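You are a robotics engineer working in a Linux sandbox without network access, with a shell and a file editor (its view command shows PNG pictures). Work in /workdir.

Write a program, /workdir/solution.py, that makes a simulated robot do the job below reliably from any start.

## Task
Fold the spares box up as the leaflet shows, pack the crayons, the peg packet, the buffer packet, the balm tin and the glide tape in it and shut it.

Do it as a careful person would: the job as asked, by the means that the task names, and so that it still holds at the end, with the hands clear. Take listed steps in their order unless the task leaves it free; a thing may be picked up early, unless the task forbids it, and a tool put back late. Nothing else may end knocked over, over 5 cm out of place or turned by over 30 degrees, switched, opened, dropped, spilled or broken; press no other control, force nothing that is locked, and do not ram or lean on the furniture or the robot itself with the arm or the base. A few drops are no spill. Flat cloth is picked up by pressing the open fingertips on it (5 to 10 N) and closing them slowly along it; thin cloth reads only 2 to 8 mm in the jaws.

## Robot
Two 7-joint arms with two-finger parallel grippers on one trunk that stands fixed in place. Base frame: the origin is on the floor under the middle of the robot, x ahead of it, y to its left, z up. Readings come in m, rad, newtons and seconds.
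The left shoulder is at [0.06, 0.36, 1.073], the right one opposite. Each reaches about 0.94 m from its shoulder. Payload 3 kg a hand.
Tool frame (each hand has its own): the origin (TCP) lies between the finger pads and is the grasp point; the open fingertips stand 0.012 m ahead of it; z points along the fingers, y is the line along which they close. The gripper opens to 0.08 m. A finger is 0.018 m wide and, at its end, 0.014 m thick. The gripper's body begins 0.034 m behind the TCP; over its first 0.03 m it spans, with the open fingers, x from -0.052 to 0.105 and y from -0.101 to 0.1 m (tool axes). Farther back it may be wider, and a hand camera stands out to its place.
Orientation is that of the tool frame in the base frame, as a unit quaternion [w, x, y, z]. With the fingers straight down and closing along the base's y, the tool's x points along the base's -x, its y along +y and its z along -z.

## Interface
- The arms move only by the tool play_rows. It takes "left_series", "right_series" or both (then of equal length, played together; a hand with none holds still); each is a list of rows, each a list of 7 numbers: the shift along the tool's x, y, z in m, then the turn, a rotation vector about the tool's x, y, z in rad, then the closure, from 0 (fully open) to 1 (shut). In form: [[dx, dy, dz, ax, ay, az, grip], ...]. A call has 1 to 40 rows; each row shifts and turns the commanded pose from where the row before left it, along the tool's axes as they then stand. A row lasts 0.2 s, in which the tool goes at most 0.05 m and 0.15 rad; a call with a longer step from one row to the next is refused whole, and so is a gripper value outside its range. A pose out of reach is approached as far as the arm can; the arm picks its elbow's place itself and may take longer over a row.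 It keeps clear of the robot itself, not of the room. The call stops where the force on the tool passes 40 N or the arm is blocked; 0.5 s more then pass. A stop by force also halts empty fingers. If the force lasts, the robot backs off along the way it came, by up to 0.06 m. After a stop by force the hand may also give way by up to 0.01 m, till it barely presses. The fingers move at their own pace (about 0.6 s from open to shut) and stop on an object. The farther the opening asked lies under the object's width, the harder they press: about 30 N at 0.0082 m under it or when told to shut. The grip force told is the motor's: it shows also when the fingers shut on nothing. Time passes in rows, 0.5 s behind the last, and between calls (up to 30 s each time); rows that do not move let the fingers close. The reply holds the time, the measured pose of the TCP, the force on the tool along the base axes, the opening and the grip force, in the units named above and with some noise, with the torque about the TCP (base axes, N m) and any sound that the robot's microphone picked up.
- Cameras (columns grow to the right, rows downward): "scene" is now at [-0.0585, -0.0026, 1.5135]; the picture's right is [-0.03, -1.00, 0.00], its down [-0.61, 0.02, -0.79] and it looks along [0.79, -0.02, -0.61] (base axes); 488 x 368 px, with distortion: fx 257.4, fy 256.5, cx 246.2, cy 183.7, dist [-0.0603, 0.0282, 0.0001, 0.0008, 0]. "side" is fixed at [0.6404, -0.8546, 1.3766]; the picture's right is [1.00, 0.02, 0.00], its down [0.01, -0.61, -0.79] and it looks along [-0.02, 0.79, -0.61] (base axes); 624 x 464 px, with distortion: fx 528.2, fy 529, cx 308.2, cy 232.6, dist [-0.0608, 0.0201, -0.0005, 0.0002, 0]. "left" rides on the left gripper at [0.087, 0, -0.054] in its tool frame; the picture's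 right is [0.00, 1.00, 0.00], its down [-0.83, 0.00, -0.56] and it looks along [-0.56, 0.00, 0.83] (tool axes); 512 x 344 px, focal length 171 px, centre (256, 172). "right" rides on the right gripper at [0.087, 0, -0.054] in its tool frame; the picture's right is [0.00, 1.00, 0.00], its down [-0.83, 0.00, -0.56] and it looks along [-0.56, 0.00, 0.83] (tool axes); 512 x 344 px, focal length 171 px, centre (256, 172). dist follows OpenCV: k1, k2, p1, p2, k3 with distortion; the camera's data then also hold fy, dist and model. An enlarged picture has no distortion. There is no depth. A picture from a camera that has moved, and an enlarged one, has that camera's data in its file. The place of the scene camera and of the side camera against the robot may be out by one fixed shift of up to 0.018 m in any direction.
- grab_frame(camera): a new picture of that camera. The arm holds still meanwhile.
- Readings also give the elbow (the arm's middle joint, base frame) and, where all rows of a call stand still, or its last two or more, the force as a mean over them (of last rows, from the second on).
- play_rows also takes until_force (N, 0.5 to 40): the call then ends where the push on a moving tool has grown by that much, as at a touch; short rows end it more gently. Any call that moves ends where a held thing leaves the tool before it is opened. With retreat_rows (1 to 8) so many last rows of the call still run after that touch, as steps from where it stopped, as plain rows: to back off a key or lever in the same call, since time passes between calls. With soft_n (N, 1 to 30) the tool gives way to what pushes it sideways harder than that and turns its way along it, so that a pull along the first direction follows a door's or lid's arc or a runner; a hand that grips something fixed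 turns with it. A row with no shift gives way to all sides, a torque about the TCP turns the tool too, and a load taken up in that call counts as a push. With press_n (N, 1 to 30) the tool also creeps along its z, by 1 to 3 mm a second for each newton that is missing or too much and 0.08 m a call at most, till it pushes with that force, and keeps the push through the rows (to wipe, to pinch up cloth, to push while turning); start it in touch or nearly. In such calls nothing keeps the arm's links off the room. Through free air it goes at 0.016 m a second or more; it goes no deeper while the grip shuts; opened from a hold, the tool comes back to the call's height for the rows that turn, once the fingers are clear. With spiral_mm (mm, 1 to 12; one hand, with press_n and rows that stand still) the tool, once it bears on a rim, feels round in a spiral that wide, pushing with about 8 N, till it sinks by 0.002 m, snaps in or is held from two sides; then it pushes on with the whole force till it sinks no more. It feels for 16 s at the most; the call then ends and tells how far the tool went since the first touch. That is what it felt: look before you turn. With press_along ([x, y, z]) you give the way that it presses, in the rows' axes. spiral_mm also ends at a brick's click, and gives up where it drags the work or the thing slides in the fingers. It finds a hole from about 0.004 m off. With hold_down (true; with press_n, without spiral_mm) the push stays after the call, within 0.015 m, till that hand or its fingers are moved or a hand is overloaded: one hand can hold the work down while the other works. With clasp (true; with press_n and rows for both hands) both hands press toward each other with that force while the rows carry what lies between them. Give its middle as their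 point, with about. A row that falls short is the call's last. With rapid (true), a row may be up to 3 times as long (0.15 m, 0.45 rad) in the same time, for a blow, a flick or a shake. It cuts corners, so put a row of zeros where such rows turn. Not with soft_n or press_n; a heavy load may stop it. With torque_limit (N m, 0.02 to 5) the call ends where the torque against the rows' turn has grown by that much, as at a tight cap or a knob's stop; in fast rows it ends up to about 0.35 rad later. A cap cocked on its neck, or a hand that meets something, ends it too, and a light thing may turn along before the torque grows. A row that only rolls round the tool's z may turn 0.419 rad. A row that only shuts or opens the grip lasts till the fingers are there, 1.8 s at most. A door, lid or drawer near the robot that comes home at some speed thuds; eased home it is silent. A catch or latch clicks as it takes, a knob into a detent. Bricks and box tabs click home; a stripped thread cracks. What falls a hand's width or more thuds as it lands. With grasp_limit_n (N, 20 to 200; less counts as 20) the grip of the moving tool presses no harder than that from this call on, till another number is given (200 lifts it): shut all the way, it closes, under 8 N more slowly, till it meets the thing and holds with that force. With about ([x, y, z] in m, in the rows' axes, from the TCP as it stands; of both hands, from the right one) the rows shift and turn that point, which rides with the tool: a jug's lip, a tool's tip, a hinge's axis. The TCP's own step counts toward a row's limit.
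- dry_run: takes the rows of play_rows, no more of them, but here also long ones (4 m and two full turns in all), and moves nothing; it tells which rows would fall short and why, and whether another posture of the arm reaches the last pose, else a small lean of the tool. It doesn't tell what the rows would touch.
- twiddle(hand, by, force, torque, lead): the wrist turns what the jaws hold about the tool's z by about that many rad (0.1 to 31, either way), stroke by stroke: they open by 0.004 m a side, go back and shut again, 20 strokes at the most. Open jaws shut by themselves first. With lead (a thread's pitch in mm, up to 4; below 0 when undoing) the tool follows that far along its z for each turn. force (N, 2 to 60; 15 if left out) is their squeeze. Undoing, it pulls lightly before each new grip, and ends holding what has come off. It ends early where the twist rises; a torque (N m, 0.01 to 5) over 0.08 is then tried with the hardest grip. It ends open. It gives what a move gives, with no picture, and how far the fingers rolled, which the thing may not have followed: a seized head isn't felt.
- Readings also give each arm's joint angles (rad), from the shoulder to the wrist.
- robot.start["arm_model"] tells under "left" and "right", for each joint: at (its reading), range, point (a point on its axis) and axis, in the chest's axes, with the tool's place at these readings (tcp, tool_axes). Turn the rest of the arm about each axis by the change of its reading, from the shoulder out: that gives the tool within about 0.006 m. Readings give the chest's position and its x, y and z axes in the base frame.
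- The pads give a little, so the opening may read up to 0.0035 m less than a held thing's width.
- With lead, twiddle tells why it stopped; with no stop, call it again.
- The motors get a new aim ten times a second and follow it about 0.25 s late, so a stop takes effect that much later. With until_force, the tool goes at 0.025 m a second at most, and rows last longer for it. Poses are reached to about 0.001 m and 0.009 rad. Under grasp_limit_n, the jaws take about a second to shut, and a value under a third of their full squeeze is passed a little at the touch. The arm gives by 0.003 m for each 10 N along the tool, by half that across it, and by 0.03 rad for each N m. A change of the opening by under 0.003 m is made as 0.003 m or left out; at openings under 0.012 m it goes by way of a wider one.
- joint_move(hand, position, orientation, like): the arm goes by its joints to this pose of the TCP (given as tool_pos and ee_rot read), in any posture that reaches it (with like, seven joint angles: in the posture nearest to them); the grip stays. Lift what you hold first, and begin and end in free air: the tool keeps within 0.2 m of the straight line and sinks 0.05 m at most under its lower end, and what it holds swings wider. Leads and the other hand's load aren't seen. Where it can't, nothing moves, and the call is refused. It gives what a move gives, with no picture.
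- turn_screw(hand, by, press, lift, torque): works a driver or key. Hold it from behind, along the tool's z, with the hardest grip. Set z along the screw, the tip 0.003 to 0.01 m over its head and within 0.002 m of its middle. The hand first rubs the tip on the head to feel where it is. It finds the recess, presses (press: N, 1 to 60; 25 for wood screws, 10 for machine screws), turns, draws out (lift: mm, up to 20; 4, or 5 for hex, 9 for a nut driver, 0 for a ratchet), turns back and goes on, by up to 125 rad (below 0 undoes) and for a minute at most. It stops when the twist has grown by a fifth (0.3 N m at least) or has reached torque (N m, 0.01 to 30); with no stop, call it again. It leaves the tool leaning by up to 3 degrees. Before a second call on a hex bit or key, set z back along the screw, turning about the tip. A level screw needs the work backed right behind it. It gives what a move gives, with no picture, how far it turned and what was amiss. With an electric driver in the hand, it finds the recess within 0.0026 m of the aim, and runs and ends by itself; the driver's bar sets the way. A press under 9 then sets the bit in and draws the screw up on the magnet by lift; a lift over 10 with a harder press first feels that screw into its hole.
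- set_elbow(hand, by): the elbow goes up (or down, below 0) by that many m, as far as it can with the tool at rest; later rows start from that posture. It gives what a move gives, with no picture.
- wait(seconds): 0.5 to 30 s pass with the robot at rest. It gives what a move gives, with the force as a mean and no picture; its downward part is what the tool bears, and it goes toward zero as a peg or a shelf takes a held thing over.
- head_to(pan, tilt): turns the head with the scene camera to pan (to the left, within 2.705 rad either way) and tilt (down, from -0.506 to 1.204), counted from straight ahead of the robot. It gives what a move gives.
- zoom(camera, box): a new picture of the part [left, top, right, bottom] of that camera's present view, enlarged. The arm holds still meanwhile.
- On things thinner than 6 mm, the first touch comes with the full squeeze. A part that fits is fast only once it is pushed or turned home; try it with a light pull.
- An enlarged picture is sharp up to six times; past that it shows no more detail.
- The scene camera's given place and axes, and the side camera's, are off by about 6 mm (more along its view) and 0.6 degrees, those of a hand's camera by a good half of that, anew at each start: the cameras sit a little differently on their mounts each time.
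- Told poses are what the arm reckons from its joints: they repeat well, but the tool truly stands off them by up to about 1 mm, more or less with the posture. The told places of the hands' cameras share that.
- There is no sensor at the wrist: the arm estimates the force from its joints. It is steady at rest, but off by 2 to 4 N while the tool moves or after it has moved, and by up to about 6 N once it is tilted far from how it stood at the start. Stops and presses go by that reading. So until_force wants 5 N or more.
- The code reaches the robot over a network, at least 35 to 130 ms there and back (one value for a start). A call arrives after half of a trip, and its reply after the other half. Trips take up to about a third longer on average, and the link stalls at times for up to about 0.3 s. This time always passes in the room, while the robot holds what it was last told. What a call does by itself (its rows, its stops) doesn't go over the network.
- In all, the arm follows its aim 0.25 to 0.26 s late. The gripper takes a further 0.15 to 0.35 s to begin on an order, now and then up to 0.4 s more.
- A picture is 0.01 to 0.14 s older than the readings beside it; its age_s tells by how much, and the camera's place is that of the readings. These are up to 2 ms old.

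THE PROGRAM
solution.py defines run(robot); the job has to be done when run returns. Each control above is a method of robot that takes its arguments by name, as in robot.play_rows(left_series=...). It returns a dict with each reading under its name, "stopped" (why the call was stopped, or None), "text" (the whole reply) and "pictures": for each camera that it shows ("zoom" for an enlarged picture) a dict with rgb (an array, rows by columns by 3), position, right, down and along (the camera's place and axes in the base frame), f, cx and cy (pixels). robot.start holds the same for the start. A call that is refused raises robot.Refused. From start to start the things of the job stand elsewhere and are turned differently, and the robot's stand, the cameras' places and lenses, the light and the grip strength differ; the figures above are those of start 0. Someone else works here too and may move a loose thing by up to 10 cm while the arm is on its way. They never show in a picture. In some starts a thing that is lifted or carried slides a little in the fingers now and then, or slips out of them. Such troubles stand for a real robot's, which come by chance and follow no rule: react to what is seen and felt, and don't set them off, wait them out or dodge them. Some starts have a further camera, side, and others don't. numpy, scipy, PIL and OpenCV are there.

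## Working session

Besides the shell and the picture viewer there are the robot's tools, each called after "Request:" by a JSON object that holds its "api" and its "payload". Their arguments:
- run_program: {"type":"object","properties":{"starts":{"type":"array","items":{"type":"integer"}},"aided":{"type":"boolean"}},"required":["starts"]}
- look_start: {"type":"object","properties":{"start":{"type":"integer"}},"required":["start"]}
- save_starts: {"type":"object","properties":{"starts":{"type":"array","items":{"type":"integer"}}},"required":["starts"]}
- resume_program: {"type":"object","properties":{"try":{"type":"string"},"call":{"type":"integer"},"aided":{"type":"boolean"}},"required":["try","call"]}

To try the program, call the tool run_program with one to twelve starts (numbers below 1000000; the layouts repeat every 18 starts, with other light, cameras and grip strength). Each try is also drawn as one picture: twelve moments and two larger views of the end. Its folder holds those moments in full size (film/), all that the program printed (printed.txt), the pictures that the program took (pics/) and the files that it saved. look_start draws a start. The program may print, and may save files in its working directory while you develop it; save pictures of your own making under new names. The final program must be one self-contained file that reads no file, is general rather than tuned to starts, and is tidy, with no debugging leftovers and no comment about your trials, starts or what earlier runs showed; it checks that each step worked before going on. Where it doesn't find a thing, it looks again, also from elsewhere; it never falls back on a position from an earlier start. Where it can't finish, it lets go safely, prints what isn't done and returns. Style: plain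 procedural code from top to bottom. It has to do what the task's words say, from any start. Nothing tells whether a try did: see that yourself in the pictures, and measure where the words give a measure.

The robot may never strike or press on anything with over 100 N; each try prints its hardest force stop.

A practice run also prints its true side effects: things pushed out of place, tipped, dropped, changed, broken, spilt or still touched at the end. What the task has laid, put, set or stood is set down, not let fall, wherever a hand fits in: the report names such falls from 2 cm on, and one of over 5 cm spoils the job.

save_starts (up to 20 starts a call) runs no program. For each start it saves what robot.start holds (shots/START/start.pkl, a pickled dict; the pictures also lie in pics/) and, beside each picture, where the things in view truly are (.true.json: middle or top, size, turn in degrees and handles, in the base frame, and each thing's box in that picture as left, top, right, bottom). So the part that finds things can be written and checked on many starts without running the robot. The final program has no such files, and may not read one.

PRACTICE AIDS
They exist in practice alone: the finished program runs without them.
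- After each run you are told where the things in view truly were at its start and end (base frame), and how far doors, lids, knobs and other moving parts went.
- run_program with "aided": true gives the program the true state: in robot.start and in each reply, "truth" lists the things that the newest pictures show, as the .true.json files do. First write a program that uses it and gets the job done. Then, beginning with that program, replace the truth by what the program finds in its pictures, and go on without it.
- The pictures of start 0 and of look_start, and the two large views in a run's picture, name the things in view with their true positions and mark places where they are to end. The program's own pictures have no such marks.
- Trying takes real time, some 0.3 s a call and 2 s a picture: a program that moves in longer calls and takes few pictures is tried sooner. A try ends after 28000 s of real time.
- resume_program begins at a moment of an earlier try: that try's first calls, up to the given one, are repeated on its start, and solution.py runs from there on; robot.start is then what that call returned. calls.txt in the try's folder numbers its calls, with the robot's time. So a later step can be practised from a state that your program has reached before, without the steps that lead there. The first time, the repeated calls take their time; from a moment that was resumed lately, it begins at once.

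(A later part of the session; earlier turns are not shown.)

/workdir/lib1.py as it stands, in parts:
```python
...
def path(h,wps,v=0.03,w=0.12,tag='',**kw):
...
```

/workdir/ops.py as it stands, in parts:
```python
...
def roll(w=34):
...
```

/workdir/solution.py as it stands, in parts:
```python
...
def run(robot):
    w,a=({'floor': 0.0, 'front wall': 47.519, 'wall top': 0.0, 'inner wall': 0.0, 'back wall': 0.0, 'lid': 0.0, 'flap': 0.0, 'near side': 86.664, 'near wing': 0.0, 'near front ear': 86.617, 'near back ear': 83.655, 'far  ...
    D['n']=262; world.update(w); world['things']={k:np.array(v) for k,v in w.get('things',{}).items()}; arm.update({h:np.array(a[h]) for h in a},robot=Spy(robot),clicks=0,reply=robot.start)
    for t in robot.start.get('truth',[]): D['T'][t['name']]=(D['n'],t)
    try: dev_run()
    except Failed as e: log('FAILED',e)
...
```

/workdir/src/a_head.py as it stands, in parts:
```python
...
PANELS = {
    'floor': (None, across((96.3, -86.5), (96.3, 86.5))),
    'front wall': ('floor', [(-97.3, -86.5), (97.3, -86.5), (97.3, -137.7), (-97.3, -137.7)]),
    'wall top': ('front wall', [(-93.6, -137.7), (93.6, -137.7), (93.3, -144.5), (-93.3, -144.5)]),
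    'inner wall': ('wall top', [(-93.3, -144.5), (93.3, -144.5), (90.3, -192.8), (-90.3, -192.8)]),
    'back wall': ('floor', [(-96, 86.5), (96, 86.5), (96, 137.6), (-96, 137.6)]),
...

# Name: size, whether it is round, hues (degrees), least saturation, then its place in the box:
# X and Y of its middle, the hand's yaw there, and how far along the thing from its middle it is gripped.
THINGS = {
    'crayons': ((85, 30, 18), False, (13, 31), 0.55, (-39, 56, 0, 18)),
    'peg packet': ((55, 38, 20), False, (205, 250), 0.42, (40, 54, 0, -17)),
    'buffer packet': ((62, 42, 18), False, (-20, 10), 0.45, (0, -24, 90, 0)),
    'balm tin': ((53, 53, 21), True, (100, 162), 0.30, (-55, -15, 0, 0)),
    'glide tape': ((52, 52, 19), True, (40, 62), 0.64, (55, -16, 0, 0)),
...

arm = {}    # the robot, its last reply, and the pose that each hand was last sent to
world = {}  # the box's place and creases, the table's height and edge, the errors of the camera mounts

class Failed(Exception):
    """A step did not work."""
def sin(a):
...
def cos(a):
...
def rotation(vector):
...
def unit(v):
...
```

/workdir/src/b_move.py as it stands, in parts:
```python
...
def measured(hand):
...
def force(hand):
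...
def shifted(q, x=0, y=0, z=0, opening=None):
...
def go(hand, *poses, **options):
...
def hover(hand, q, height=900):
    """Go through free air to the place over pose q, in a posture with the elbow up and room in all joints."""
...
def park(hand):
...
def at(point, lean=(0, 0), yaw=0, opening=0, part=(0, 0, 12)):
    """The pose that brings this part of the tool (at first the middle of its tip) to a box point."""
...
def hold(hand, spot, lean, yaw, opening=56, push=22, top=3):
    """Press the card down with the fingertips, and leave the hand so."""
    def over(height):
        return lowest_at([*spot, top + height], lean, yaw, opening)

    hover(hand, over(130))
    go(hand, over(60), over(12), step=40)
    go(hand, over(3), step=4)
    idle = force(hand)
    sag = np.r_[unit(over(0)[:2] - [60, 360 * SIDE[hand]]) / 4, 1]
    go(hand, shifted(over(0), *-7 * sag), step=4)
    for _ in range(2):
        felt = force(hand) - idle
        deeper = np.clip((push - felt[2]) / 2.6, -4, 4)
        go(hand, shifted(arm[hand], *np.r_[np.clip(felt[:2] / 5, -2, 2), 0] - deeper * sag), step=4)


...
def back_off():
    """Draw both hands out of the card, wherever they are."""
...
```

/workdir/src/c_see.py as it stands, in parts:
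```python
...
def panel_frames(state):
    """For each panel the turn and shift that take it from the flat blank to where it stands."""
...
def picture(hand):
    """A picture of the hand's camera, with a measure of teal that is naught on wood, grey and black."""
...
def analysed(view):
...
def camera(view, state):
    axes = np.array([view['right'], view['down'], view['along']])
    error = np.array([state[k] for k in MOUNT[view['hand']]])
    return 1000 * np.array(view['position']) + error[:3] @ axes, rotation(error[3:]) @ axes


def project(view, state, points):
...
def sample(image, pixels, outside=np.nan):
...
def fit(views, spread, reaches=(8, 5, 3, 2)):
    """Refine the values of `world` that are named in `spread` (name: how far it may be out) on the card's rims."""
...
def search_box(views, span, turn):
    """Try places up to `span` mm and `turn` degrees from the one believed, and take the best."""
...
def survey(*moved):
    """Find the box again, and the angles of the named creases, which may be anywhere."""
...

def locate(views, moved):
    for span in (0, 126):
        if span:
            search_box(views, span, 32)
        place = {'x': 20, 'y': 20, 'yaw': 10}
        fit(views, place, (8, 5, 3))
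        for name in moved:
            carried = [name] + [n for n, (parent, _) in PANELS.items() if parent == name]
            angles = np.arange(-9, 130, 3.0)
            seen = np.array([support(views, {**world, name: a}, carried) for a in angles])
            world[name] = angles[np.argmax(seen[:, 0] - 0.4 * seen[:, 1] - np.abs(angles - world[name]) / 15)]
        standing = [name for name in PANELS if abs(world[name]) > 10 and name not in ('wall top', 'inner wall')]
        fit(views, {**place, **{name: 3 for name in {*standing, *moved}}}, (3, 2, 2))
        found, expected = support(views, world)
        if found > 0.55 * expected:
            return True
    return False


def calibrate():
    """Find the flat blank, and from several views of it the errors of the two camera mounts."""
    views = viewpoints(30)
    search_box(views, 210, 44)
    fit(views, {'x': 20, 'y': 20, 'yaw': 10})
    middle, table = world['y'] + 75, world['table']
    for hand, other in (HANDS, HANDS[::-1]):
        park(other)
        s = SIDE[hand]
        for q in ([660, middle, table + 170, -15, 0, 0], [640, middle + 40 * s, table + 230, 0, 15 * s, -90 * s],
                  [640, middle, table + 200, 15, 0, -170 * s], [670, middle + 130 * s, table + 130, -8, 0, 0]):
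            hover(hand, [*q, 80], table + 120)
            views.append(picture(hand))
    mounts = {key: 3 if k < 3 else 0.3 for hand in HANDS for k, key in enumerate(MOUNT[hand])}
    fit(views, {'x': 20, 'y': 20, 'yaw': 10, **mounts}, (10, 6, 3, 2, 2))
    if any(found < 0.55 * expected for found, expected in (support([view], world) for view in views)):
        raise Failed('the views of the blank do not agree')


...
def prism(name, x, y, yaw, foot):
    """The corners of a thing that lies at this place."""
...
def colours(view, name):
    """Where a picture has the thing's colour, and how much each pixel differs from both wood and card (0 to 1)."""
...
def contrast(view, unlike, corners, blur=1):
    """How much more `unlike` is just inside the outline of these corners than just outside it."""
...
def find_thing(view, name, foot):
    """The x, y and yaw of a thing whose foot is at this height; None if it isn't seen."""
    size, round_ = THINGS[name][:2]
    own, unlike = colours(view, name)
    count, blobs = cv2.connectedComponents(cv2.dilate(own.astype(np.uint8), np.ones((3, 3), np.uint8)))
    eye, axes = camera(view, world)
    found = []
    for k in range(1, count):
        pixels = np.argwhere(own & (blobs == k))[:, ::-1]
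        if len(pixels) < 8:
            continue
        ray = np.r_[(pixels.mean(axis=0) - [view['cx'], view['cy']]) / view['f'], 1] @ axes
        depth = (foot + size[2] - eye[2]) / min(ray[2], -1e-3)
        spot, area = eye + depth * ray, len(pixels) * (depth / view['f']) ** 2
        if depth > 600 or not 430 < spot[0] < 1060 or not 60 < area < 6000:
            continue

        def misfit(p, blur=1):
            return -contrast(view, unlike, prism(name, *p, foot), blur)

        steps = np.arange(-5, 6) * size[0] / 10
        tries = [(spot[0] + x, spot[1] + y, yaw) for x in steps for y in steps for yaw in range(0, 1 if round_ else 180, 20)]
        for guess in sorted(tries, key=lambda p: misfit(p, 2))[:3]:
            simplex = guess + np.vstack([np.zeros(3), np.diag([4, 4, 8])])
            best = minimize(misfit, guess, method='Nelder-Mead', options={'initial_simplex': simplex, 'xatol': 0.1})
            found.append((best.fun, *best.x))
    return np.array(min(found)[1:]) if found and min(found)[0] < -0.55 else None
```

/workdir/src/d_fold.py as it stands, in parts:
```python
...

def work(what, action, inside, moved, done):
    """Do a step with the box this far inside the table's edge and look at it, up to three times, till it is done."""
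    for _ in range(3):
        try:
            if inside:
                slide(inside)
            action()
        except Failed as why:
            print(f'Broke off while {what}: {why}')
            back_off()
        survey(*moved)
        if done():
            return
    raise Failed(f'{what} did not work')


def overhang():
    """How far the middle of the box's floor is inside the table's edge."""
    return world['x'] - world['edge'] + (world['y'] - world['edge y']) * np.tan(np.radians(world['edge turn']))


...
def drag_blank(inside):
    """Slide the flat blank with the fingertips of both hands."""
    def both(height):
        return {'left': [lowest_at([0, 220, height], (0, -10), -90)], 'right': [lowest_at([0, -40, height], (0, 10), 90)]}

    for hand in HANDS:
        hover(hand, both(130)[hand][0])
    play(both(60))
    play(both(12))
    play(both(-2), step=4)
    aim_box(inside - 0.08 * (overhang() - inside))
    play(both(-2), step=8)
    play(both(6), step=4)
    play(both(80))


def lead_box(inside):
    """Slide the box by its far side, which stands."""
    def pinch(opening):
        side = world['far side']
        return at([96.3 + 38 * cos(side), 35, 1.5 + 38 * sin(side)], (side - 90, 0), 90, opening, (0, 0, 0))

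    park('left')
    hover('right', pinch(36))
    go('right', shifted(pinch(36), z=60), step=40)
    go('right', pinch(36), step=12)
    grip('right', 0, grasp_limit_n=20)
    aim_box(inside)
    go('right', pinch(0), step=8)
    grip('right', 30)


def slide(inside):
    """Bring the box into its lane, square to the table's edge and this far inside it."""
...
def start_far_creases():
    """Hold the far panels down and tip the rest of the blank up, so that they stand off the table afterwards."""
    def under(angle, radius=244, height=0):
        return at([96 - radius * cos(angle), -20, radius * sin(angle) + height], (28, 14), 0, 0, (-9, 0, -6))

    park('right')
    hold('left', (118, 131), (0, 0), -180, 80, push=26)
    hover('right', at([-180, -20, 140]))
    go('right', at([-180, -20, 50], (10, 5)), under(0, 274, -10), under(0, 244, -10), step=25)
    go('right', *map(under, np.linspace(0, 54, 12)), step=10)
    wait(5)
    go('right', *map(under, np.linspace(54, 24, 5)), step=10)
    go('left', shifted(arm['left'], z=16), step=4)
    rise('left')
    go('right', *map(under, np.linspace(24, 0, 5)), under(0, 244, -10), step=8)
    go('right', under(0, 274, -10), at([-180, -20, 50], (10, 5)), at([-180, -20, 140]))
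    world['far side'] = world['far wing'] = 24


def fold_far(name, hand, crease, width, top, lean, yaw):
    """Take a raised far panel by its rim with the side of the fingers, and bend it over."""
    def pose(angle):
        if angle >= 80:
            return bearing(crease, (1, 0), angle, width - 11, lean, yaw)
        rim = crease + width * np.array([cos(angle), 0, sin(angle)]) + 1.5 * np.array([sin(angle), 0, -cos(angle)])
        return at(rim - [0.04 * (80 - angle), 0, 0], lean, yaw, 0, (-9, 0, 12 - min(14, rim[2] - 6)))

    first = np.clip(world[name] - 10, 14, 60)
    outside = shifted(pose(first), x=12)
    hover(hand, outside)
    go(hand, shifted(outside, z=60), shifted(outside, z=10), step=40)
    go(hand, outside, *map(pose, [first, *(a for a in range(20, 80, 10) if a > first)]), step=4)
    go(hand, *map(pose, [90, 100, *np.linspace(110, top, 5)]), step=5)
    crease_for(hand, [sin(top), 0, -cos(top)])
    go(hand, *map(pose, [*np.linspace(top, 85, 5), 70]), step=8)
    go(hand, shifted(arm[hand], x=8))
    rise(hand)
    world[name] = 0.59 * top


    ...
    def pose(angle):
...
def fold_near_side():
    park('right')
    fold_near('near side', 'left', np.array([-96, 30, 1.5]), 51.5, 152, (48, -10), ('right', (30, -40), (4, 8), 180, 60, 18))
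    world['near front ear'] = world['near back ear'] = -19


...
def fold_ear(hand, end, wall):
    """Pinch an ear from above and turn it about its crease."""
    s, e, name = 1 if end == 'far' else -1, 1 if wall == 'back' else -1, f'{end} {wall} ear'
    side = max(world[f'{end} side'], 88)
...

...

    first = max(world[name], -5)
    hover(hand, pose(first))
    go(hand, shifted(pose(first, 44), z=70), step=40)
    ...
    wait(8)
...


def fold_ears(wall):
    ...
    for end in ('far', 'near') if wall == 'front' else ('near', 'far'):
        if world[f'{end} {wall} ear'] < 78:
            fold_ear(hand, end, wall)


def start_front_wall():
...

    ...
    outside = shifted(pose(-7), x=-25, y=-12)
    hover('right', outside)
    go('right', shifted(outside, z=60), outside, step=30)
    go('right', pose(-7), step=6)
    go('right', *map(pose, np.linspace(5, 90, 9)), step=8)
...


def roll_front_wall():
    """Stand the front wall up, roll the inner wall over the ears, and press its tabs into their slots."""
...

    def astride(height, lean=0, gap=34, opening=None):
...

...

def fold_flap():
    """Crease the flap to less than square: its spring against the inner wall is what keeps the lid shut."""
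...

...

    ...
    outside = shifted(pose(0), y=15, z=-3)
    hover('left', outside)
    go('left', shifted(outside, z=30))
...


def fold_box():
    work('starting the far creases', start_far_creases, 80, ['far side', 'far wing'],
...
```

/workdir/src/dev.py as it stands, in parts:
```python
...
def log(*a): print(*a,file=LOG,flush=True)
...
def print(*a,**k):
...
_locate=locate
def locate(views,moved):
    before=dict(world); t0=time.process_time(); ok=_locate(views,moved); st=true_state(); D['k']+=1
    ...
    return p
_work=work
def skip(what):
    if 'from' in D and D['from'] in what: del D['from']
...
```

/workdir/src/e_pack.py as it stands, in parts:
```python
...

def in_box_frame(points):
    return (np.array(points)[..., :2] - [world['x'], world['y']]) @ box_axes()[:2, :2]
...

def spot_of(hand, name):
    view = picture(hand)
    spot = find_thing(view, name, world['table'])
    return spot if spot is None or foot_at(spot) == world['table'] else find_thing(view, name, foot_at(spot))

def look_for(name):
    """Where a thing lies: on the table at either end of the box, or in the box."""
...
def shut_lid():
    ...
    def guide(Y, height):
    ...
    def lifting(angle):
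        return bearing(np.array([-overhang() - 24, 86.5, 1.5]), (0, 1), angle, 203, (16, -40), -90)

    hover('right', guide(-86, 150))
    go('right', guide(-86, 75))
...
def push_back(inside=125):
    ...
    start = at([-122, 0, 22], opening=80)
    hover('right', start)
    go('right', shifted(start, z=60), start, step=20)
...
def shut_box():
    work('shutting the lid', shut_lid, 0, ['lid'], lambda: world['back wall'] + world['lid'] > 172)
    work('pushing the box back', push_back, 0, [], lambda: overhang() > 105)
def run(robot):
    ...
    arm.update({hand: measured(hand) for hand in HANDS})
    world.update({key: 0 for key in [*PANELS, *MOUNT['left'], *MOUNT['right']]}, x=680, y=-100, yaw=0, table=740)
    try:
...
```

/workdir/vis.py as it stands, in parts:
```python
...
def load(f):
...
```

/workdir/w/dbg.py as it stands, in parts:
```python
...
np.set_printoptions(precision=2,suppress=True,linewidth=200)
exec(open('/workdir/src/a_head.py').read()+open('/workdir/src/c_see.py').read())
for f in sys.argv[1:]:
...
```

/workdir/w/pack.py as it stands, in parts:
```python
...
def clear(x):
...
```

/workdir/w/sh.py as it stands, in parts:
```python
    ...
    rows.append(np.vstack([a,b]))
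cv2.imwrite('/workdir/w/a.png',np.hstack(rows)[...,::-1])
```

```bash
cd /workdir && cat > w/ed.py <<'E'
def sub(f,a,b,c=1):
    f='/workdir/src/'+f; s=open(f).read(); assert a in s,(f,a); open(f,'w').write(s.replace(a,b,c))
def between(f,a,b,new):
    f='/workdir/src/'+f; s=open(f).read(); i=s.index(a); j=s.index(b,i) if b else len(s); open(f,'w').write(s[:i]+new+s[j:])
E
python3 - <<'E'
import sys; sys.path.insert(0,'/workdir/w')
from ed import *
between('c_see.py','def locate(views, moved):','def calibrate():','''def stray_area(views, state):
    """How many pixels are teal where the box should not be, or not teal where it should be."""
    frames, total = panel_frames(state), 0
    for view in views:
        drawn = np.zeros(view['purity'].shape, np.uint8)
        for turn, shift, (_, corners) in zip(*frames, PANELS.values()):
            cv2.fillConvexPoly(drawn, project(view, state, corners @ turn.T[:2] + shift).round().astype(np.int32), 1)
        total += np.count_nonzero(drawn != (view['purity'] > 0.5))
    return total


def search_crease(views, name):
    """Try all angles of a crease, and take the best."""
    carried = [name] + [n for n, (parent, _) in PANELS.items() if parent == name]

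    def merit(angle):
        found, expected = support(views, {**world, name: angle}, carried)
        return found - 0.4 * expected - stray_area(views, {**world, name: angle}) / 40 - abs(angle - world[name]) / 15

    world[name] = max(np.arange(-9, 130, 3.0), key=merit)


def locate(views, moved=()):
    """Fit the box to these views; search farther round if they don't bear the fit out."""
    place = {'x': 20, 'y': 20, 'yaw': 10}
    believed = dict(world)
    for span in (0, 126):
        if span:
            search_box(views, span, 32)
        fit(views, place, (8, 5, 3))
        for name in moved * len(moved):
            search_crease(views, name)
        fast = LOCKED if world['latched'] else ('wall top', 'inner wall')
        standing = [name for name in PANELS if (abs(world[name]) > 10 or name in moved) and name not in fast]
        fit(views, {**place, **{name: 3 for name in standing}}, (3, 2, 2))
        found, expected = support(views, world)
        if found > 0.65 * expected:
            return True
        world.update(believed)
    return False


def approach(hand, q):
    """Go to the place over pose q, and make sure from there that the box is still where it was seen."""
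    hover(hand, q)
    check_box(hand)


def check_box(hand):
    found, expected = support([picture(hand)], world)
    if expected > 60 and found < 0.3 * expected:
        raise Failed('the box is not where it was')


''')
sub('a_head.py','''
# Name: size,''','''# The panels that stay square once the inner wall has clicked into the floor.
LOCKED = {'front wall': 89.5, 'wall top': 80.5, 'inner wall': 99, 'near side': 90, 'far side': 90,
          'near front ear': 89.6, 'far front ear': 89.6}

# Name: size,''')
sub('b_move.py',"    hover(hand, over(130))","    approach(hand, over(130))")
sub('e_pack.py',"x=680, y=-100, yaw=0, table=740)","x=680, y=-100, yaw=0, table=740,\n                 latched=False)")
between('d_fold.py','def work(','def overhang','''def work(what, action, inside, moved, done):
    """Do a step with the box this far inside the table's edge and look at it, up to four times, till it is done."""
    for _ in range(4):
        if done():
            return
        try:
            if inside:
                slide(inside)
            action()
        except Failed as why:
            print(f'Broke off while {what}: {why}')
            back_off()
        survey(*moved)
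    if not done():
        raise Failed(f'{what} did not work')


''')
sub('d_fold.py',"""        hover(hand, both(130)[hand][0])
""","""        approach(hand, both(130)[hand][0])
""")
sub('d_fold.py',"    hover('right', pinch(36))","    approach('right', pinch(36))")
sub('d_fold.py',"    hover('right', at([-180, -20, 140]))","    approach('right', at([-180, -20, 140]))")
sub('d_fold.py',"""    hover(hand, outside)
    go(hand, shifted(outside, z=60), shifted""","""    approach(hand, outside)
    go(hand, shifted(outside, z=60), shifted""")
sub('d_fold.py',"""    hover(hand, outside)
    go(hand, outside, step=40)""","""    approach(hand, outside)
    go(hand, outside, step=40)""")
sub('d_fold.py',"    hover(hand, pose(first))","    approach(hand, pose(first))")
sub('d_fold.py',"""    hover('right', outside)
    go('right', shifted(outside, z=60), outside, step=30)
""","""    approach('right', outside)
    go('right', shifted(outside, z=60), outside, step=30)
""")
sub('d_fold.py',"    hover('left', outside)","    approach('left', outside)")
sub('d_fold.py',"('right', (30, -40), (4, 8), 180, 60, 18))","('right', (28, -30), (6, 0), 180, 70, 23))")
sub('d_fold.py',"        if world[f'{end} {wall} ear'] < 78:","        if world[f'{end} {wall} ear'] < 80:")
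between('d_fold.py','def roll_front_wall','def fold_flap','''def astride(height, lean=0, gap=34, opening=None, Y=-88.5):
    """Jaws either side of the front wall, with the outer fingertip at this height."""
    return shifted(at([0, Y, height], (0, lean), 0, gap, (0, -gap / 2, 12)), opening=opening)


def roll_front_wall():
    """Stand the front wall up, roll the inner wall over the ears, and press its tabs into their slots."""
    def pushing(angle, height, radius):
        point = [0, -86.5 - radius * cos(angle) - 1.5 * sin(angle), height + radius * sin(angle) - 1.5 * cos(angle)]
        return at(point, (0, 12), 0, 34, (0, 31, 12))

    park('right')
    hold('left', (0, 85), (0, -10), -90, 80, push=18, top=49)
    rolled_before = world['inner wall'] > 30
    outside = astride(32, 12, 74, Y=-133) if rolled_before else shifted(pushing(35, 1.5, 92), y=-20)
    approach('right', outside)
    go('right', shifted(outside, z=60), outside, step=30, grasp_limit_n=24)
    if rolled_before:
        go('right', astride(34, 12, 66, Y=-112), astride(42, 12, 50), *[astride(44, 12)] * 3, step=4)
    else:
        go('right', *[pushing(a, 1.5, 92) for a in (40, 55, 70, 85)], step=8)
        go('right', *[pushing(a, 53, 42) for a in (100, 110, 125, 135, 145, 155, 165, 175)], step=6)
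    world.update({'front wall': 50, 'wall top': 56, 'inner wall': 60})
    go('right', astride(42, 10), astride(30, 5), astride(18), astride(12), step=3)
    seat_tabs()
    go('left', shifted(arm['left'], y=-12), step=3)
    go('left', shifted(arm['left'], z=20), step=4)
    go('right', *[astride(12, 0, 9.5, 30)] * 4, until_force=40)
    go('right', astride(70, 0, 9.5, 30), step=10)


def seat_tabs():
    """Rocking the shut jaws walks the tabs over the floor and into their slots; a push then clicks them home."""
    def nudge(*poses, **options):
        go('right', *poses, **{'until_force': 40, **options})
        if arm['reply']['stopped']:
            go('left', holder, step=2, until_force=30)

    holder, arm['clicks'] = arm['left'].copy(), 0
    for gap in (28, 22, 16):
        nudge(*[astride(11, 0, gap)] * 3)
    for stroke in range(18):
        gap = max(measured('right')[6] - 4, 9.5)
        nudge(astride(11, 0, gap, 0), astride(14, 7, gap, 0), astride(11, 0, gap, 0), grasp_limit_n=24 if stroke < 9 else 32)
        if measured('right')[6] > 10.2:
            continue
        nudge(*[astride(height, lean, 9.5, 0) for height, lean in ((14, 7), (12, 0), (14, -11), (12, 0))])
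        for height in range(7, -10, -2):
            if arm['clicks'] < 2 and force('right')[2] < 28 + stroke / 3:
                nudge(astride(height, 0, 9.5, 0), step=2, until_force=25)
        if arm['clicks'] > 1:
            world.update(LOCKED, latched=True)
            return
        nudge(astride(12, 0, 9.5, 0), *[astride(12, 0, 9.5, 15)] * 4, step=4)
        nudge(*[astride(12, 0, 9.5, 0)] * 3)


''')
between('d_fold.py','def fold_box():',None,'''def work_ears(wall):
    ears = [f'near {wall} ear', f'far {wall} ear']
    work(f'folding the {wall} ears', lambda: fold_ears(wall), 80, ears, lambda: min(world[ear] for ear in ears) >= 80)


def fold_box():
    work('starting the far creases', start_far_creases, 80, ['far side', 'far wing'],
         lambda: min(world['far side'], world['far wing']) > 16)
    work('folding the far side', fold_far_side, 80, ['far side'], lambda: world['far side'] > 78)
    work('folding the near side', fold_near_side, 80, ['near side'], lambda: world['near side'] > 78)
    work_ears('front')
    work_ears('back')
    work('lifting the front wall', start_front_wall, 54, ['front wall'], lambda: world['front wall'] > 30)
    work('rolling the front wall in', roll_front_wall, 54, ['front wall'], lambda: world['latched'] and world['front wall'] > 80)
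    work_ears('back')
    work('folding the far wing', fold_far_wing, 75, ['far wing'], lambda: world['far wing'] > 84)
    work('folding the near wing', fold_near_wing, 75, ['near wing'], lambda: world['near wing'] > 84)
    work('folding the flap', fold_flap, 42, ['flap'], lambda: world['flap'] > 60)


''')
sub('e_pack.py',"    hover('right', guide(-86, 150))","    approach('right', guide(-86, 150))")
sub('e_pack.py',"    hover('left', outside)","    approach('left', outside)")
sub('e_pack.py',"    hover('right', start)","    approach('right', start)")
sub('e_pack.py',"(0, 1), angle, 203, (16, -40), -90)","(0, 1), angle, 203 - 0.35 * angle, (16, -40), -90)")
sub('e_pack.py',"shut_lid, 0, ['lid'],","shut_lid, 0, ['back wall', 'lid'],")
sub('dev.py',"def locate(views,moved):","def locate(views,moved=()):")
sub('dev.py',"_work=work\n","""_check_box=check_box
def check_box(hand):
    global support
    s=support
    def spy(*a):
        r=s(*a); log('CHECK',hand,traceback.extract_stack()[-5].name,*r); return r
    support=spy
    try: _check_box(hand)
    finally: support=s
_work=work
""")
E
sed -i "s/world.update(w); world\['things'\]/world.update(w); world.setdefault('latched',w['inner wall']>90); world['things']/" R
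cat > w/tv.py <<'E'
import pickle,glob,sys,time,numpy as np,cv2
np.set_printoptions(precision=1,suppress=True)
exec(open('/workdir/src/a_head.py').read()+open('/workdir/src/c_see.py').read())
SH={'near side':'sN','far side':'sF','near front ear':'eNf','far front ear':'eFf','near back ear':'eNb','far back ear':'eFb','front wall':'h1','wall top':'h2','inner wall':'h3','back wall':'h4','lid':'h5','flap':'fl','near wing':'wN','far wing':'wF'}
for f in sorted(sum([glob.glob('/workdir/runs/'+a+'/view*.pkl') for a in sys.argv[1:]],[])):
    d=pickle.load(open(f,'rb')); views=[analysed(v) for v in d['views']]; world.clear(); world.update(d['before']); st=d['true']; moved=tuple(d['moved'])
    if not st: continue
    if 'latched' not in world:
        world['latched']=st['inner wall']>90 and st['wall top']>75
        if world['latched']: world.update(LOCKED)
        elif st['wall top']>30: world.update({'front wall': 50, 'wall top': 56, 'inner wall': 60})
        if moved==('lid',): moved=('back wall','lid')
    t0=time.time(); ok=locate(views,moved); a,b=support(views,world)
    e=np.array([world[k]-st[k] for k in('x','y','yaw')]); bad=' '.join(f"{SH[m]}={st[m]:.0f}({world[m]-st[m]:+.0f})" for m in SH if abs(world[m]-st[m])>4.5)
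    if bad or not ok or a<.85*b or abs(e).max()>2.2: print(f[14:],ok,f'{a/b:.2f} {time.time()-t0:.0f}s',e,moved,bad)
E
python3 w/tv.py '065*' 064_start4 062_start4; grep -h THING runs/065_start{3,10}/log.txt | sed 's/  */ /g' | awk '!s[$0]++' | cut -c7-80 | paste - - | column -t -s$'\t'
```

```text
062_start4/view06_369.pkl True 0.95 2s [-0.3  2.6 -0.1] ('flap',) fl=1(-6)
062_start4/view07_390.pkl True 0.95 2s [-0.3  2.6 -0.1] ('flap',) fl=1(-7)
062_start4/view08_411.pkl True 0.94 2s [-0.2  2.8 -0.2] ('flap',) fl=1(-7)
064_start4/view27_534.pkl True 0.94 1s [-0.1  2.7 -0.3] () 
064_start4/view28_560.pkl True 0.94 5s [ 0.2 -0.2 -0.1] ('back wall', 'lid') eNb=89(-6) eFb=89(-6)
065_start10/view55_571.pkl True 0.88 5s [-0.   0.8 -0.2] ('back wall', 'lid') h4=2(-18) h5=28(+27)
065_start10/view56_581.pkl True 0.81 1s [ 0.7 -0.8 -0.2] () h4=3(+93) h5=26(+57) fl=84(+5)
065_start17/view22_363.pkl True 0.95 2s [-0.5 -1.1  0. ] ('front wall',) eNf=90(-6) eFf=90(-7) h2=70(-14) h3=109(-49)bash: column: command not found
```

```bash
cd /workdir && grep -c 'seat_tabs\|stray_area' src/*.py; grep -h THING runs/065_start{3,10}/log.txt | sed 's/  */ /g' | awk '!s[$0]++' | cut -c7-80 | paste - - 
```

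```text
src/a_head.py:0
src/b_move.py:0
src/c_see.py:2
src/d_fold.py:2
src/dev.py:0
src/e_pack.py:0
crayons [773. 361. -9.] [0.9 1. 1. ]	crayons [773. 361. -9.] [-0.1 0.3 -0.9]
crayons [524. -66. 1.] [ 0.4 -3.6 -0.7]	crayons [524. -66. 1.] [ 0. -3.4 -0.4]
peg packet [825. 271. -44.] [ 3.1 0.2 -1. ]	peg packet [825. 271. -44.] [-0. -1.2 -0.5]
peg packet [761. 339. -44.] [-0.4 -0.7 0.1]	peg packet [761. 339. -44.] [-0.7 -0.6 -0.2]
peg packet [602. -68. 0.] [4.9 0.7 0.2]	peg packet [602. -68. 0.] [3. 0.9 0.9]
buffer packet [ 599. -388. -117.] [ 0.2 -1.9 0.1]	buffer packet [ 599. -388. -117.] [-0.6 -0.5 0.9]
buffer packet [ 563. -145. -90.] [-2.6 0.8 -0.1]	buffer packet [ 563. -145. -90.] [-2.7 0.8 -0.1]
balm tin [ 735. -393. -52.] [ 2.4 -1.3 52.1]	balm tin [ 735. -393. -52.] [ 1.7 -0.7 51.5]
balm tin [ 735. -395. -54.] [ 2.1 0.3 61.1]	balm tin [ 735. -395. -54.] [ 1.5 0. 54.3]
balm tin [ 507. -137. -54.] [ 2.9 -1.6 60.5]	balm tin [ 507. -137. -54.] [ 2.2 -1.1 61.4]
glide tape [ 938. -289. -115.] [ 2.3 0.4 -57.8]	glide tape [ 945. -230. -114.] [ -1.6 -6.6 -60.8]
glide tape [ 948. -198. -113.] [ 0.2 -0.5 -56.8]	glide tape [ 948. -198. -113.] [ -0.9 -1.6 -59. ]
glide tape [ 948. -198. -113.] [ -0.6 -2.4 -45.2]	glide tape [ 948. -198. -113.] [ -0.9 -1.8 -59.6]
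glide tape [ 948. -198. -113.] [ -0.7 -2.4 -66.2]	glide tape [ 948. -198. -113.] [ -1. -1.9 -64.7]
glide tape [ 948. -198. -113.] [ -0.7 -2.2 -54. ]	glide tape [ 948. -198. -113.] [ -0.9 -2. -59.7]
glide tape [ 948. -198. -113.] [ -0.7 -2.1 -54.3]	glide tape [ 948. -198. -113.] [ -0.8 -1.8 -62.3]
glide tape [ 948. -198. -113.] [ -0.4 -2.4 -69.7]	crayons [633. 312. -14.] None
crayons [633. 312. -14.] [ 0.3 -1. 1.2]	crayons [524. -64. -2.] [ 4.7 0.1 -1.4]
crayons [524. -64. -2.] [ 2.6 -0.1 0.6]	peg packet [859. 352. -85.] [ 6.9 0.3 -6. ]
peg packet [859. 352. -85.] [-0. 0.8 -0.3]	peg packet [765. 341. -85.] [-1.1 -0.2 -0.6]
peg packet [765. 341. -85.] [ 1.1 -0.9 -0.7]	peg packet [603. -67. -1.] [ 4.6 -0.4 3.4]
peg packet [603. -67. -1.] [2.9 0.1 3.5]	buffer packet [ 643. -421. -119.] [ 0.3 -0.7 -0.7]
buffer packet [ 643. -421. -119.] [ 0.6 1.2 -0.6]	buffer packet [ 563. -147. -90.] None
balm tin [ 728. -405. -76.] [ 0.9 -0.4 74.7]	balm tin [ 728. -405. -76.] [ 0.8 1. 82.7]
balm tin [ 727. -409. -80.] [ 2. 1.1 72.8]	balm tin [ 727. -409. -80.] [ 1.3 1. 88.6]
balm tin [ 507. -136. -80.] [ 3.3 -0.9 84. ]	balm tin [ 507. -136. -80.] [ 2.6 -0.5 84.6]
glide tape [ 911. -278. -112.] [ 1. -1.1 -59.8]	glide tape [ 911. -278. -112.] [ -1.5 0.5 -64.1]
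glide tape [ 766. -340. -112.] [ -2.3 1.1 -65.4]	glide tape [ 766. -340. -112.] [ -0.1 0.5 -58.2]
glide tape [ 618. -137. -112.] None	
```

```bash
cd /workdir && cat > w/tt.py <<'E'
import pickle,glob,sys,time,numpy as np,cv2
np.set_printoptions(precision=1,suppress=True)
src=open('/workdir/src/c_see.py').read(); k=src.rindex("    return np.array(min(found)")
exec(open('/workdir/src/a_head.py').read()+src[:k]+"    return (np.array(min(found)[1:]),-min(found)[0]) if found else (None,0)\n")
R={}; seen=set()
def test(tag,v,name,t,kind):
    q=np.r_[np.array(t['centre'][:2])*1000,t['yaw']]; foot=t['centre'][2]*1000-t['size'][2]*500
    P=project(v,world,prism(name,*q,foot)); inside=((P>2)&(P<[510,342])).all()
    p,s=find_thing(v,name,foot); e=np.inf if p is None else np.linalg.norm(p[:2]-q[:2])
    if foot>741.5: kind='box'
    if not inside or kind=='far':
        if e>12 and s>0.3: print('FALSE',tag,name,p,round(s,2),'inside' if inside else '')
        if not inside: return
    a=0 if p is None or THINGS[name][1] else abs((p[2]-q[2]+90)%180-90)
    R.setdefault((kind,name),[]).append((e,s,a))
    if kind!='far' and (e>5 or s<.6): print(tag,name,kind,round(e,1),round(s,2))
for f in sorted(sum([glob.glob('/workdir/runs/'+a+'/thing*.pkl') for a in sys.argv[1:]],[])):
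    d=pickle.load(open(f,'rb')); key=(f.split('/')[-2],f.split('_')[-1],d['name'])
    if not d['true'] or key in seen: continue
    seen.add(key); v=analysed(d['view']); world.update(d['world']); test(f[14:],v,d['name'],d['true'],'near' if v['position'][2]<.93 else 'look')
for f in sorted(sum([glob.glob('/workdir/runs/'+a+'/view0[12]*.pkl') for a in sys.argv[1:]],[])):
    d=pickle.load(open(f,'rb')); world.update(d['before'])
    for v in d['views']:
        v=analysed(v)
        for n,t in d['things'].items(): test(f[14:]+v['hand'],v,n,t,'far')
for k in sorted(R):
    r=np.array(R[k]); ok=r[:,0]<12; print(k,f"{ok.sum()}/{len(r)}",*([f"err {r[ok,0].mean():.1f} max {r[ok,0].max():.1f} ang {r[ok,2].max():.0f} score min {r[ok,1].min():.2f}"] if ok.any() else []))
E
python3 w/tt.py '06[345]*'; python3 - <<'E'
import sys; sys.path.insert(0,'/workdir/w')
from ed import *
between('c_see.py','def colours','def contrast','''def colours(view, name):
    """Where a picture has the thing's own colour, and how well each pixel would suit the thing or its label (0 to 1)."""
    (first, last), least = THINGS[name][2:4]
    hue, saturation, value = cv2.split(cv2.cvtColor(view['smooth'] / 255, cv2.COLOR_RGB2HSV))
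    off_hue = np.abs((hue - (first + last) / 2 + 180) % 360 - 180) - (last - first) / 2
    own = (off_hue < 0) & (saturation > least) & (value > 0.1)
    tint = (view['smooth'] + 3) / (view['smooth'].mean(axis=2, keepdims=True) + 3)
    wood = np.median(tint[(hue > 20) & (hue < 60) & (saturation > 0.15) & (saturation < 0.5)], axis=0)
    unlike_wood = np.clip(2 * np.linalg.norm(tint - wood, axis=2) / np.linalg.norm(wood - 1) - 0.7, 0, 1)
    pale = (saturation < 0.3) & (value > 0.25)
    return own, np.where(own, 1, unlike_wood * (pale | (off_hue < 5))).astype(np.float32)


''')
E
echo ---; python3 w/tt.py '06[345]*'
```

```text
063_start4/thing06_419.pkl peg packet look 5.4 0.72
064_start4/thing01_401.pkl crayons look 621.2 0.35
064_start4/thing05_420.pkl peg packet look 5.2 0.71
064_start4/thing13_469.pkl buffer packet box 5.6 0.66
064_start4/thing20_494.pkl glide tape near 12.6 0.74
064_start4/thing25_528.pkl glide tape box 0.5 0.47
065_start10/thing28_407.pkl crayons look 623.1 0.28
065_start10/thing32_426.pkl peg packet look 6.9 0.67
065_start10/thing40_475.pkl buffer packet box 2.5 0.54
065_start10/thing52_539.pkl glide tape box 2.1 0.44
065_start3/thing40_476.pkl buffer packet box 2.8 0.56
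065_start3/thing49_513.pkl glide tape near 6.7 0.84
FALSE 065_start0/view01_28.pklright crayons [ 619.2 -395.2   74.2] 0.42 
FALSE 065_start10/view01_28.pklright crayons [ 638.9 -431.8   50.7] 0.31 
FALSE 065_start3/view01_28.pklright crayons [ 590.1 -396.2   65.7] 0.39 
('box', 'balm tin') 3/3 err 2.3 max 2.9 ang 0 score min 0.62
('box', 'buffer packet') 3/3 err 3.6 max 5.6 ang 2 score min 0.54
('box', 'crayons') 3/3 err 3.0 max 3.4 ang 1 score min 0.64
('box', 'glide tape') 2/2 err 1.3 max 2.1 ang 0 score min 0.44
('box', 'peg packet') 3/3 err 2.7 max 3.1 ang 4 score min 0.72
('far', 'balm tin') 6/6 err 2.5 max 4.3 ang 0 score min 0.79
('far', 'buffer packet') 6/6 err 1.8 max 3.4 ang 1 score min 0.82
('far', 'crayons') 6/6 err 2.9 max 4.2 ang 1 score min 0.60
('far', 'glide tape') 12/12 err 3.3 max 5.1 ang 0 score min 0.78
('far', 'peg packet') 6/6 err 5.2 max 7.8 ang 80 score min 0.31
('look', 'balm tin') 6/6 err 1.8 max 2.9 ang 0 score min 0.82
('look', 'buffer packet') 4/4 err 1.5 max 2.3 ang 1 score min 0.72
('look', 'crayons') 2/4 err 1.1 max 1.4 ang 1 score min 0.76
('look', 'glide tape') 13/13 err 2.3 max 3.3 ang 0 score min 0.68
('look', 'peg packet') 6/6 err 4.0 max 6.9 ang 6 score min 0.67
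('near', 'balm tin') 6/6 err 1.5 max 2.1 ang 0 score min 0.89
('near', 'buffer packet') 4/4 err 1.5 max 2.0 ang 1 score min 0.67
('near', 'crayons') 4/4 err 1.0 max 1.3 ang 1 score min 0.73
('near', 'glide tape') 10/11 err 2.4 max 6.7 ang 0 score min 0.79
('near', 'peg packet') 8/8 err 1.5 max 2.6 ang 1 score min 0.85
---
063_start4/thing06_419.pkl peg packet look 5.4 0.72
064_start4/thing01_401.pkl crayons look 631.1 0.37
064_start4/thing05_420.pkl peg packet look 5.2 0.71
064_start4/thing13_469.pkl buffer packet box 5.5 0.69
064_start4/thing20_494.pkl glide tape near 12.6 0.74
065_start10/thing28_407.pkl crayons look 623.2 0.3
065_start10/thing32_426.pkl peg packet look 7.0 0.65
065_start10/thing40_475.pkl buffer packet box 3.1 0.58
065_start10/thing43_482.pkl balm tin near 7.3 0.67
065_start10/thing44_490.pkl balm tin look 5.2 0.71
065_start10/thing45_494.pkl balm tin near 7.4 0.68
065_start3/thing40_476.pkl buffer packet box 1.7 0.54
065_start3/thing42_479.pkl balm tin look 6.4 0.65
065_start3/thing43_483.pkl balm tin near 7.7 0.68
065_start3/thing44_491.pkl balm tin look 5.0 0.71
065_start3/thing45_495.pkl balm tin near 6.9 0.69
065_start3/thing49_513.pkl glide tape near 6.4 0.87
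FALSE 065_start0/view01_28.pklright crayons [ 637.1 -377.9   69.6] 0.39 
FALSE 065_start3/view01_28.pklright crayons [ 591.8 -391.6   64.4] 0.3 
('box', 'balm tin') 3/3 err 3.1 max 4.2 ang 0 score min 0.74
('box', 'buffer packet') 3/3 err 3.4 max 5.5 ang 1 score min 0.54
('box', 'crayons') 3/3 err 2.2 max 3.0 ang 1 score min 0.69
('box', 'glide tape') 2/2 err 1.3 max 1.7 ang 0 score min 0.75
('box', 'peg packet') 3/3 err 2.7 max 3.0 ang 2 score min 0.78
('far', 'balm tin') 6/6 err 6.3 max 9.5 ang 0 score min 0.56
('far', 'buffer packet') 6/6 err 1.9 max 2.9 ang 2 score min 0.75
('far', 'crayons') 6/6 err 2.9 max 4.2 ang 1 score min 0.60
('far', 'glide tape') 12/12 err 3.3 max 5.1 ang 0 score min 0.78
('far', 'peg packet') 5/6 err 5.4 max 7.0 ang 3 score min 0.30
('look', 'balm tin') 6/6 err 4.1 max 6.4 ang 0 score min 0.65
('look', 'buffer packet') 4/4 err 1.5 max 1.9 ang 1 score min 0.86
('look', 'crayons') 2/4 err 1.1 max 1.4 ang 1 score min 0.76
('look', 'glide tape') 13/13 err 2.4 max 3.3 ang 0 score min 0.68
('look', 'peg packet') 6/6 err 4.1 max 7.0 ang 5 score min 0.65
('near', 'balm tin') 6/6 err 5.6 max 7.7 ang 0 score min 0.67
('near', 'buffer packet') 4/4 err 1.7 max 2.4 ang 1 score min 0.66
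('near', 'crayons') 4/4 err 0.9 max 1.4 ang 1 score min 0.75
('near', 'glide tape') 10/11 err 2.3 max 6.4 ang 0 score min 0.79
('near', 'peg packet') 8/8 err 1.5 max 2.6 ang 0 score min 0.85
```

```bash
cd /workdir && python3 w/sh.py runs/065_start10/thing{28_407,32_426,40_475,43_482}.pkl runs/065_start3/thing40_476.pkl; python3 - <<'E'
import pickle,glob,numpy as np,cv2
exec(open('/workdir/src/a_head.py').read()+open('/workdir/src/c_see.py').read())
for f in ['runs/065_start10/thing28_407.pkl','runs/064_start4/thing01_401.pkl']:
    d=pickle.load(open(f,'rb')); v=analysed(d['view']); world.update(d['world']); t=d['true']; n=d['name']
    own,un=colours(v,n); q=np.r_[np.array(t['centre'][:2])*1000,t['yaw']]
    P=project(v,world,prism(n,*q,740)); m=np.zeros(own.shape,np.uint8); cv2.fillConvexPoly(m,cv2.convexHull(P.astype(np.int32)),1)
    print(f,contrast(v,un,prism(n,*q,740)),(own&(m>0)).sum(),m.sum())
E
```

```text
runs/065_start10/thing28_407.pkl 0.598116 21 1203
runs/064_start4/thing01_401.pkl 0.69785047 39 994
```

View /workdir/w/a.png

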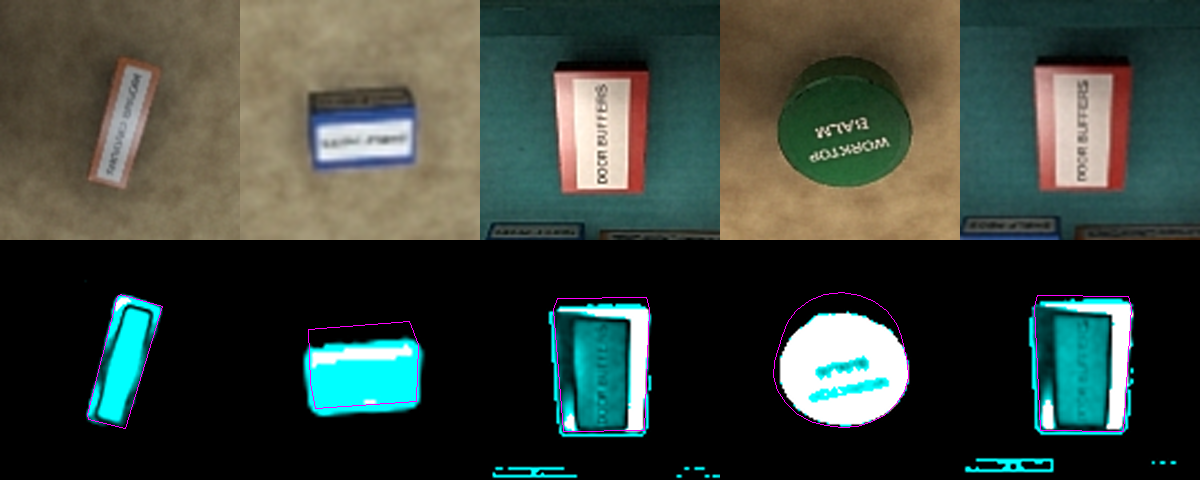

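```bash
cd /workdir && python3 - <<'E'
import sys; sys.path.insert(0,'/workdir/w')
from ed import *
between('c_see.py','def colours','def contrast','''def colours(view, name):
    """Masks of a picture: the thing's own colour, what would suit the thing or its label, and what is unlike wood."""
    def hsv(rgb):
        return cv2.split(cv2.cvtColor(np.float32(rgb / 255), cv2.COLOR_RGB2HSV))

    hue, saturation, _ = hsv(view['smooth'])
    wood = np.median(view['smooth'][(hue > 15) & (hue < 65) & (saturation > 0.12) & (saturation < 0.6)], axis=0)
    balanced = view['smooth'] * WOOD * wood.mean() / wood
    hue, saturation, value = hsv(balanced)
    (first, last), least = THINGS[name][2:4]
    off_hue = np.abs((hue - (first + last) / 2 + 180) % 360 - 180) - (last - first) / 2
    own = (off_hue < 0) & (saturation > least) & (value > 0.1)
    card = (hue > 160) & (hue < 202) & (saturation > 0.3)
    suits = own | ~card & ((off_hue < 35) | (saturation < 0.3) & (value > 0.2))
    tint = (balanced + 3) / (balanced.mean(axis=2, keepdims=True) + 3)
    unlike = np.clip(2 * np.linalg.norm(tint - WOOD, axis=2) / np.linalg.norm(WOOD - 1) - 0.7, own, 1)
    return own, np.float32(suits), np.float32(unlike)


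''')
between('c_see.py','def contrast',None,'''def contrast(view, mask, corners, blur=1):
    """How much higher the mask is just inside the outline of these corners than just outside it."""
    hull = cv2.convexHull(project(view, world, corners).astype(np.float32))[:, 0]
    edges = np.roll(hull, -1, axis=0) - hull
    rim = hull + np.linspace(0.06, 0.94, 8)[:, None, None] * edges
    out = unit(edges)[:, ::-1] * [1, -1]
    reach = blur * np.sqrt(cv2.contourArea(hull)) * np.array([0.025, 0.06, 0.13])[:, None, None, None] * out
    step = sample(mask, rim - reach, 0.5) - sample(mask, rim + reach, 0.5)
    return np.average(step.mean(axis=(0, 1)), weights=np.linalg.norm(edges, axis=1))


def in_box_frame(points):
    return (np.array(points)[..., :2] - [world['x'], world['y']]) @ rotation([0, 0, world['yaw']])[:2, :2]


def foot_at(spot):
    """The height of what a thing lies on: the card or the table."""
    X, Y = in_box_frame(spot)
    return world['table'] + (3 if abs(X) < 96 and -86 < Y < 300 else 0)


def find_thing(view, name):
    """The x, y and yaw of a thing, from the outline that fits best round a patch of its colour; None if it isn't seen."""
    size, round_ = THINGS[name][:2]
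    own, suits, unlike_wood = colours(view, name)
    count, blobs = cv2.connectedComponents(cv2.dilate(own.astype(np.uint8), np.ones((5, 5), np.uint8)))
    eye, axes = camera(view, world)
    patches, found = [], []
    for k in range(1, count):
        pixels = np.argwhere(own & (blobs == k))[:, ::-1]
        ray = np.r_[(pixels.mean(axis=0) - [view['cx'], view['cy']]) / view['f'], 1] @ axes
        depth = (world['table'] + size[2] - eye[2]) / min(ray[2], -1e-3)
        spot, area = eye + depth * ray, len(pixels) * (depth / view['f']) ** 2
        if depth < 600 and 430 < spot[0] < 1060 and 30 < area < 6000:
            patches.append((area, *spot[:2]))
    for _, *spot in sorted(patches)[-6:]:
        foot = foot_at(spot)
        mask = suits if foot > world['table'] else suits * unlike_wood

        def misfit(p, blur=1):
            return -contrast(view, mask, prism(name, *p, foot), blur)

        steps = np.arange(-5, 6) * size[0] / 10
        tries = [(spot[0] + x, spot[1] + y, yaw) for x in steps for y in steps for yaw in range(0, 1 if round_ else 180, 20)]
        for guess in sorted(tries, key=lambda p: misfit(p, 2))[:3]:
            simplex = guess + np.vstack([np.zeros(3), np.diag([4, 4, 8])])
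            best = minimize(misfit, guess, method='Nelder-Mead', options={'initial_simplex': simplex, 'xatol': 0.1})
            found.append((best.fun, *best.x))
    return np.array(min(found)[1:]) if found and min(found)[0] < -0.5 else None


''')
sub('a_head.py',"(13, 31), 0.55","(8, 29), 0.42")
sub('a_head.py',"(205, 250), 0.42","(205, 250), 0.38")
sub('a_head.py',"(-20, 10), 0.45","(-20, 8), 0.42")
sub('a_head.py',"(100, 162), 0.30","(100, 158), 0.30")
sub('a_head.py',"\narm = {}","WOOD = np.array([1.15, 1.04, 0.81])  # the table's red, green and blue, on which pictures are balanced\n\narm = {}")
between('e_pack.py','def in_box_frame','def look_for','')
s=open('/workdir/src/e_pack.py').read().replace("spot_of(hand, name)","find_thing(picture(hand), name)").replace("find_thing(view, name, world['table'])","find_thing(view, name)"); open('/workdir/src/e_pack.py','w').write(s)
E
sed -i 's/find_thing(v,name,foot)/find_thing(v,name)/' w/tt.py
sed -i 's/own,un=colours(v,n)/own,su,un=colours(v,n); un=su*un if t["centre"][2]-t["size"][2]\/2<.7415 else su/' w/sh.py
time python3 w/tt.py '06[345]*'
```

```text
063_start4/thing06_419.pkl peg packet look 5.4 0.72
064_start4/thing05_420.pkl peg packet look 5.2 0.71
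064_start4/thing20_494.pkl glide tape near 12.7 0.73
065_start10/thing32_426.pkl peg packet look 6.9 0.67
065_start3/thing38_460.pkl buffer packet look 2.5 0.48
065_start3/thing39_464.pkl buffer packet near 0.8 0.49
065_start3/thing48_510.pkl glide tape look 0.4 0.55
065_start3/thing49_513.pkl glide tape near 5.9 0.77
FALSE 063_start4/view01_347.pklright crayons [ 601.7 -405.    96.2] 0.41 
FALSE 063_start4/view02_371.pklright crayons [ 592.  -404.5   79.3] 0.33 
FALSE 065_start0/view01_28.pklright crayons [ 623.  -395.5   60.8] 0.39 
FALSE 065_start17/view01_28.pklright crayons [ 606.8 -385.8   62.7] 0.42 
FALSE 065_start3/view01_28.pklright crayons [ 597.5 -376.9   65.4] 0.33 
('box', 'balm tin') 3/3 err 2.9 max 3.5 ang 0 score min 0.75
('box', 'buffer packet') 3/3 err 2.7 max 3.9 ang 3 score min 0.79
('box', 'crayons') 3/3 err 2.3 max 3.4 ang 1 score min 0.84
('box', 'glide tape') 2/2 err 1.2 max 1.5 ang 0 score min 0.63
('box', 'peg packet') 3/3 err 2.9 max 3.1 ang 1 score min 0.76
('far', 'balm tin') 6/6 err 2.3 max 4.1 ang 0 score min 0.81
('far', 'buffer packet') 6/6 err 2.0 max 3.4 ang 1 score min 0.70
('far', 'crayons') 6/6 err 2.8 max 4.0 ang 2 score min 0.61
('far', 'glide tape') 12/12 err 2.7 max 4.2 ang 0 score min 0.57
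('far', 'peg packet') 4/6 err 5.5 max 7.3 ang 3 score min 0.43
('look', 'balm tin') 6/6 err 1.6 max 2.7 ang 0 score min 0.85
('look', 'buffer packet') 4/4 err 1.6 max 2.5 ang 2 score min 0.48
('look', 'crayons') 4/4 err 1.4 max 2.3 ang 1 score min 0.64
('look', 'glide tape') 13/13 err 2.4 max 3.9 ang 0 score min 0.55
('look', 'peg packet') 6/6 err 4.0 max 6.9 ang 6 score min 0.67
('near', 'balm tin') 6/6 err 1.3 max 1.7 ang 0 score min 0.94
('near', 'buffer packet') 4/4 err 1.4 max 2.0 ang 1 score min 0.49
('near', 'crayons') 4/4 err 1.1 max 1.3 ang 1 score min 0.74
('near', 'glide tape') 10/11 err 2.3 max 5.9 ang 0 score min 0.72
('near', 'peg packet') 8/8 err 1.5 max 2.6 ang 1 score min 0.85
real	0m24.813s
user	0m24.408s
sys	0m0.681s
```

```bash
cd /workdir && python3 w/sh.py runs/065_start3/thing{38_460,39_464,48_510}.pkl runs/064_start4/thing25_528.pkl runs/065_start10/thing32_426.pkl
```

```text
(no output)
```

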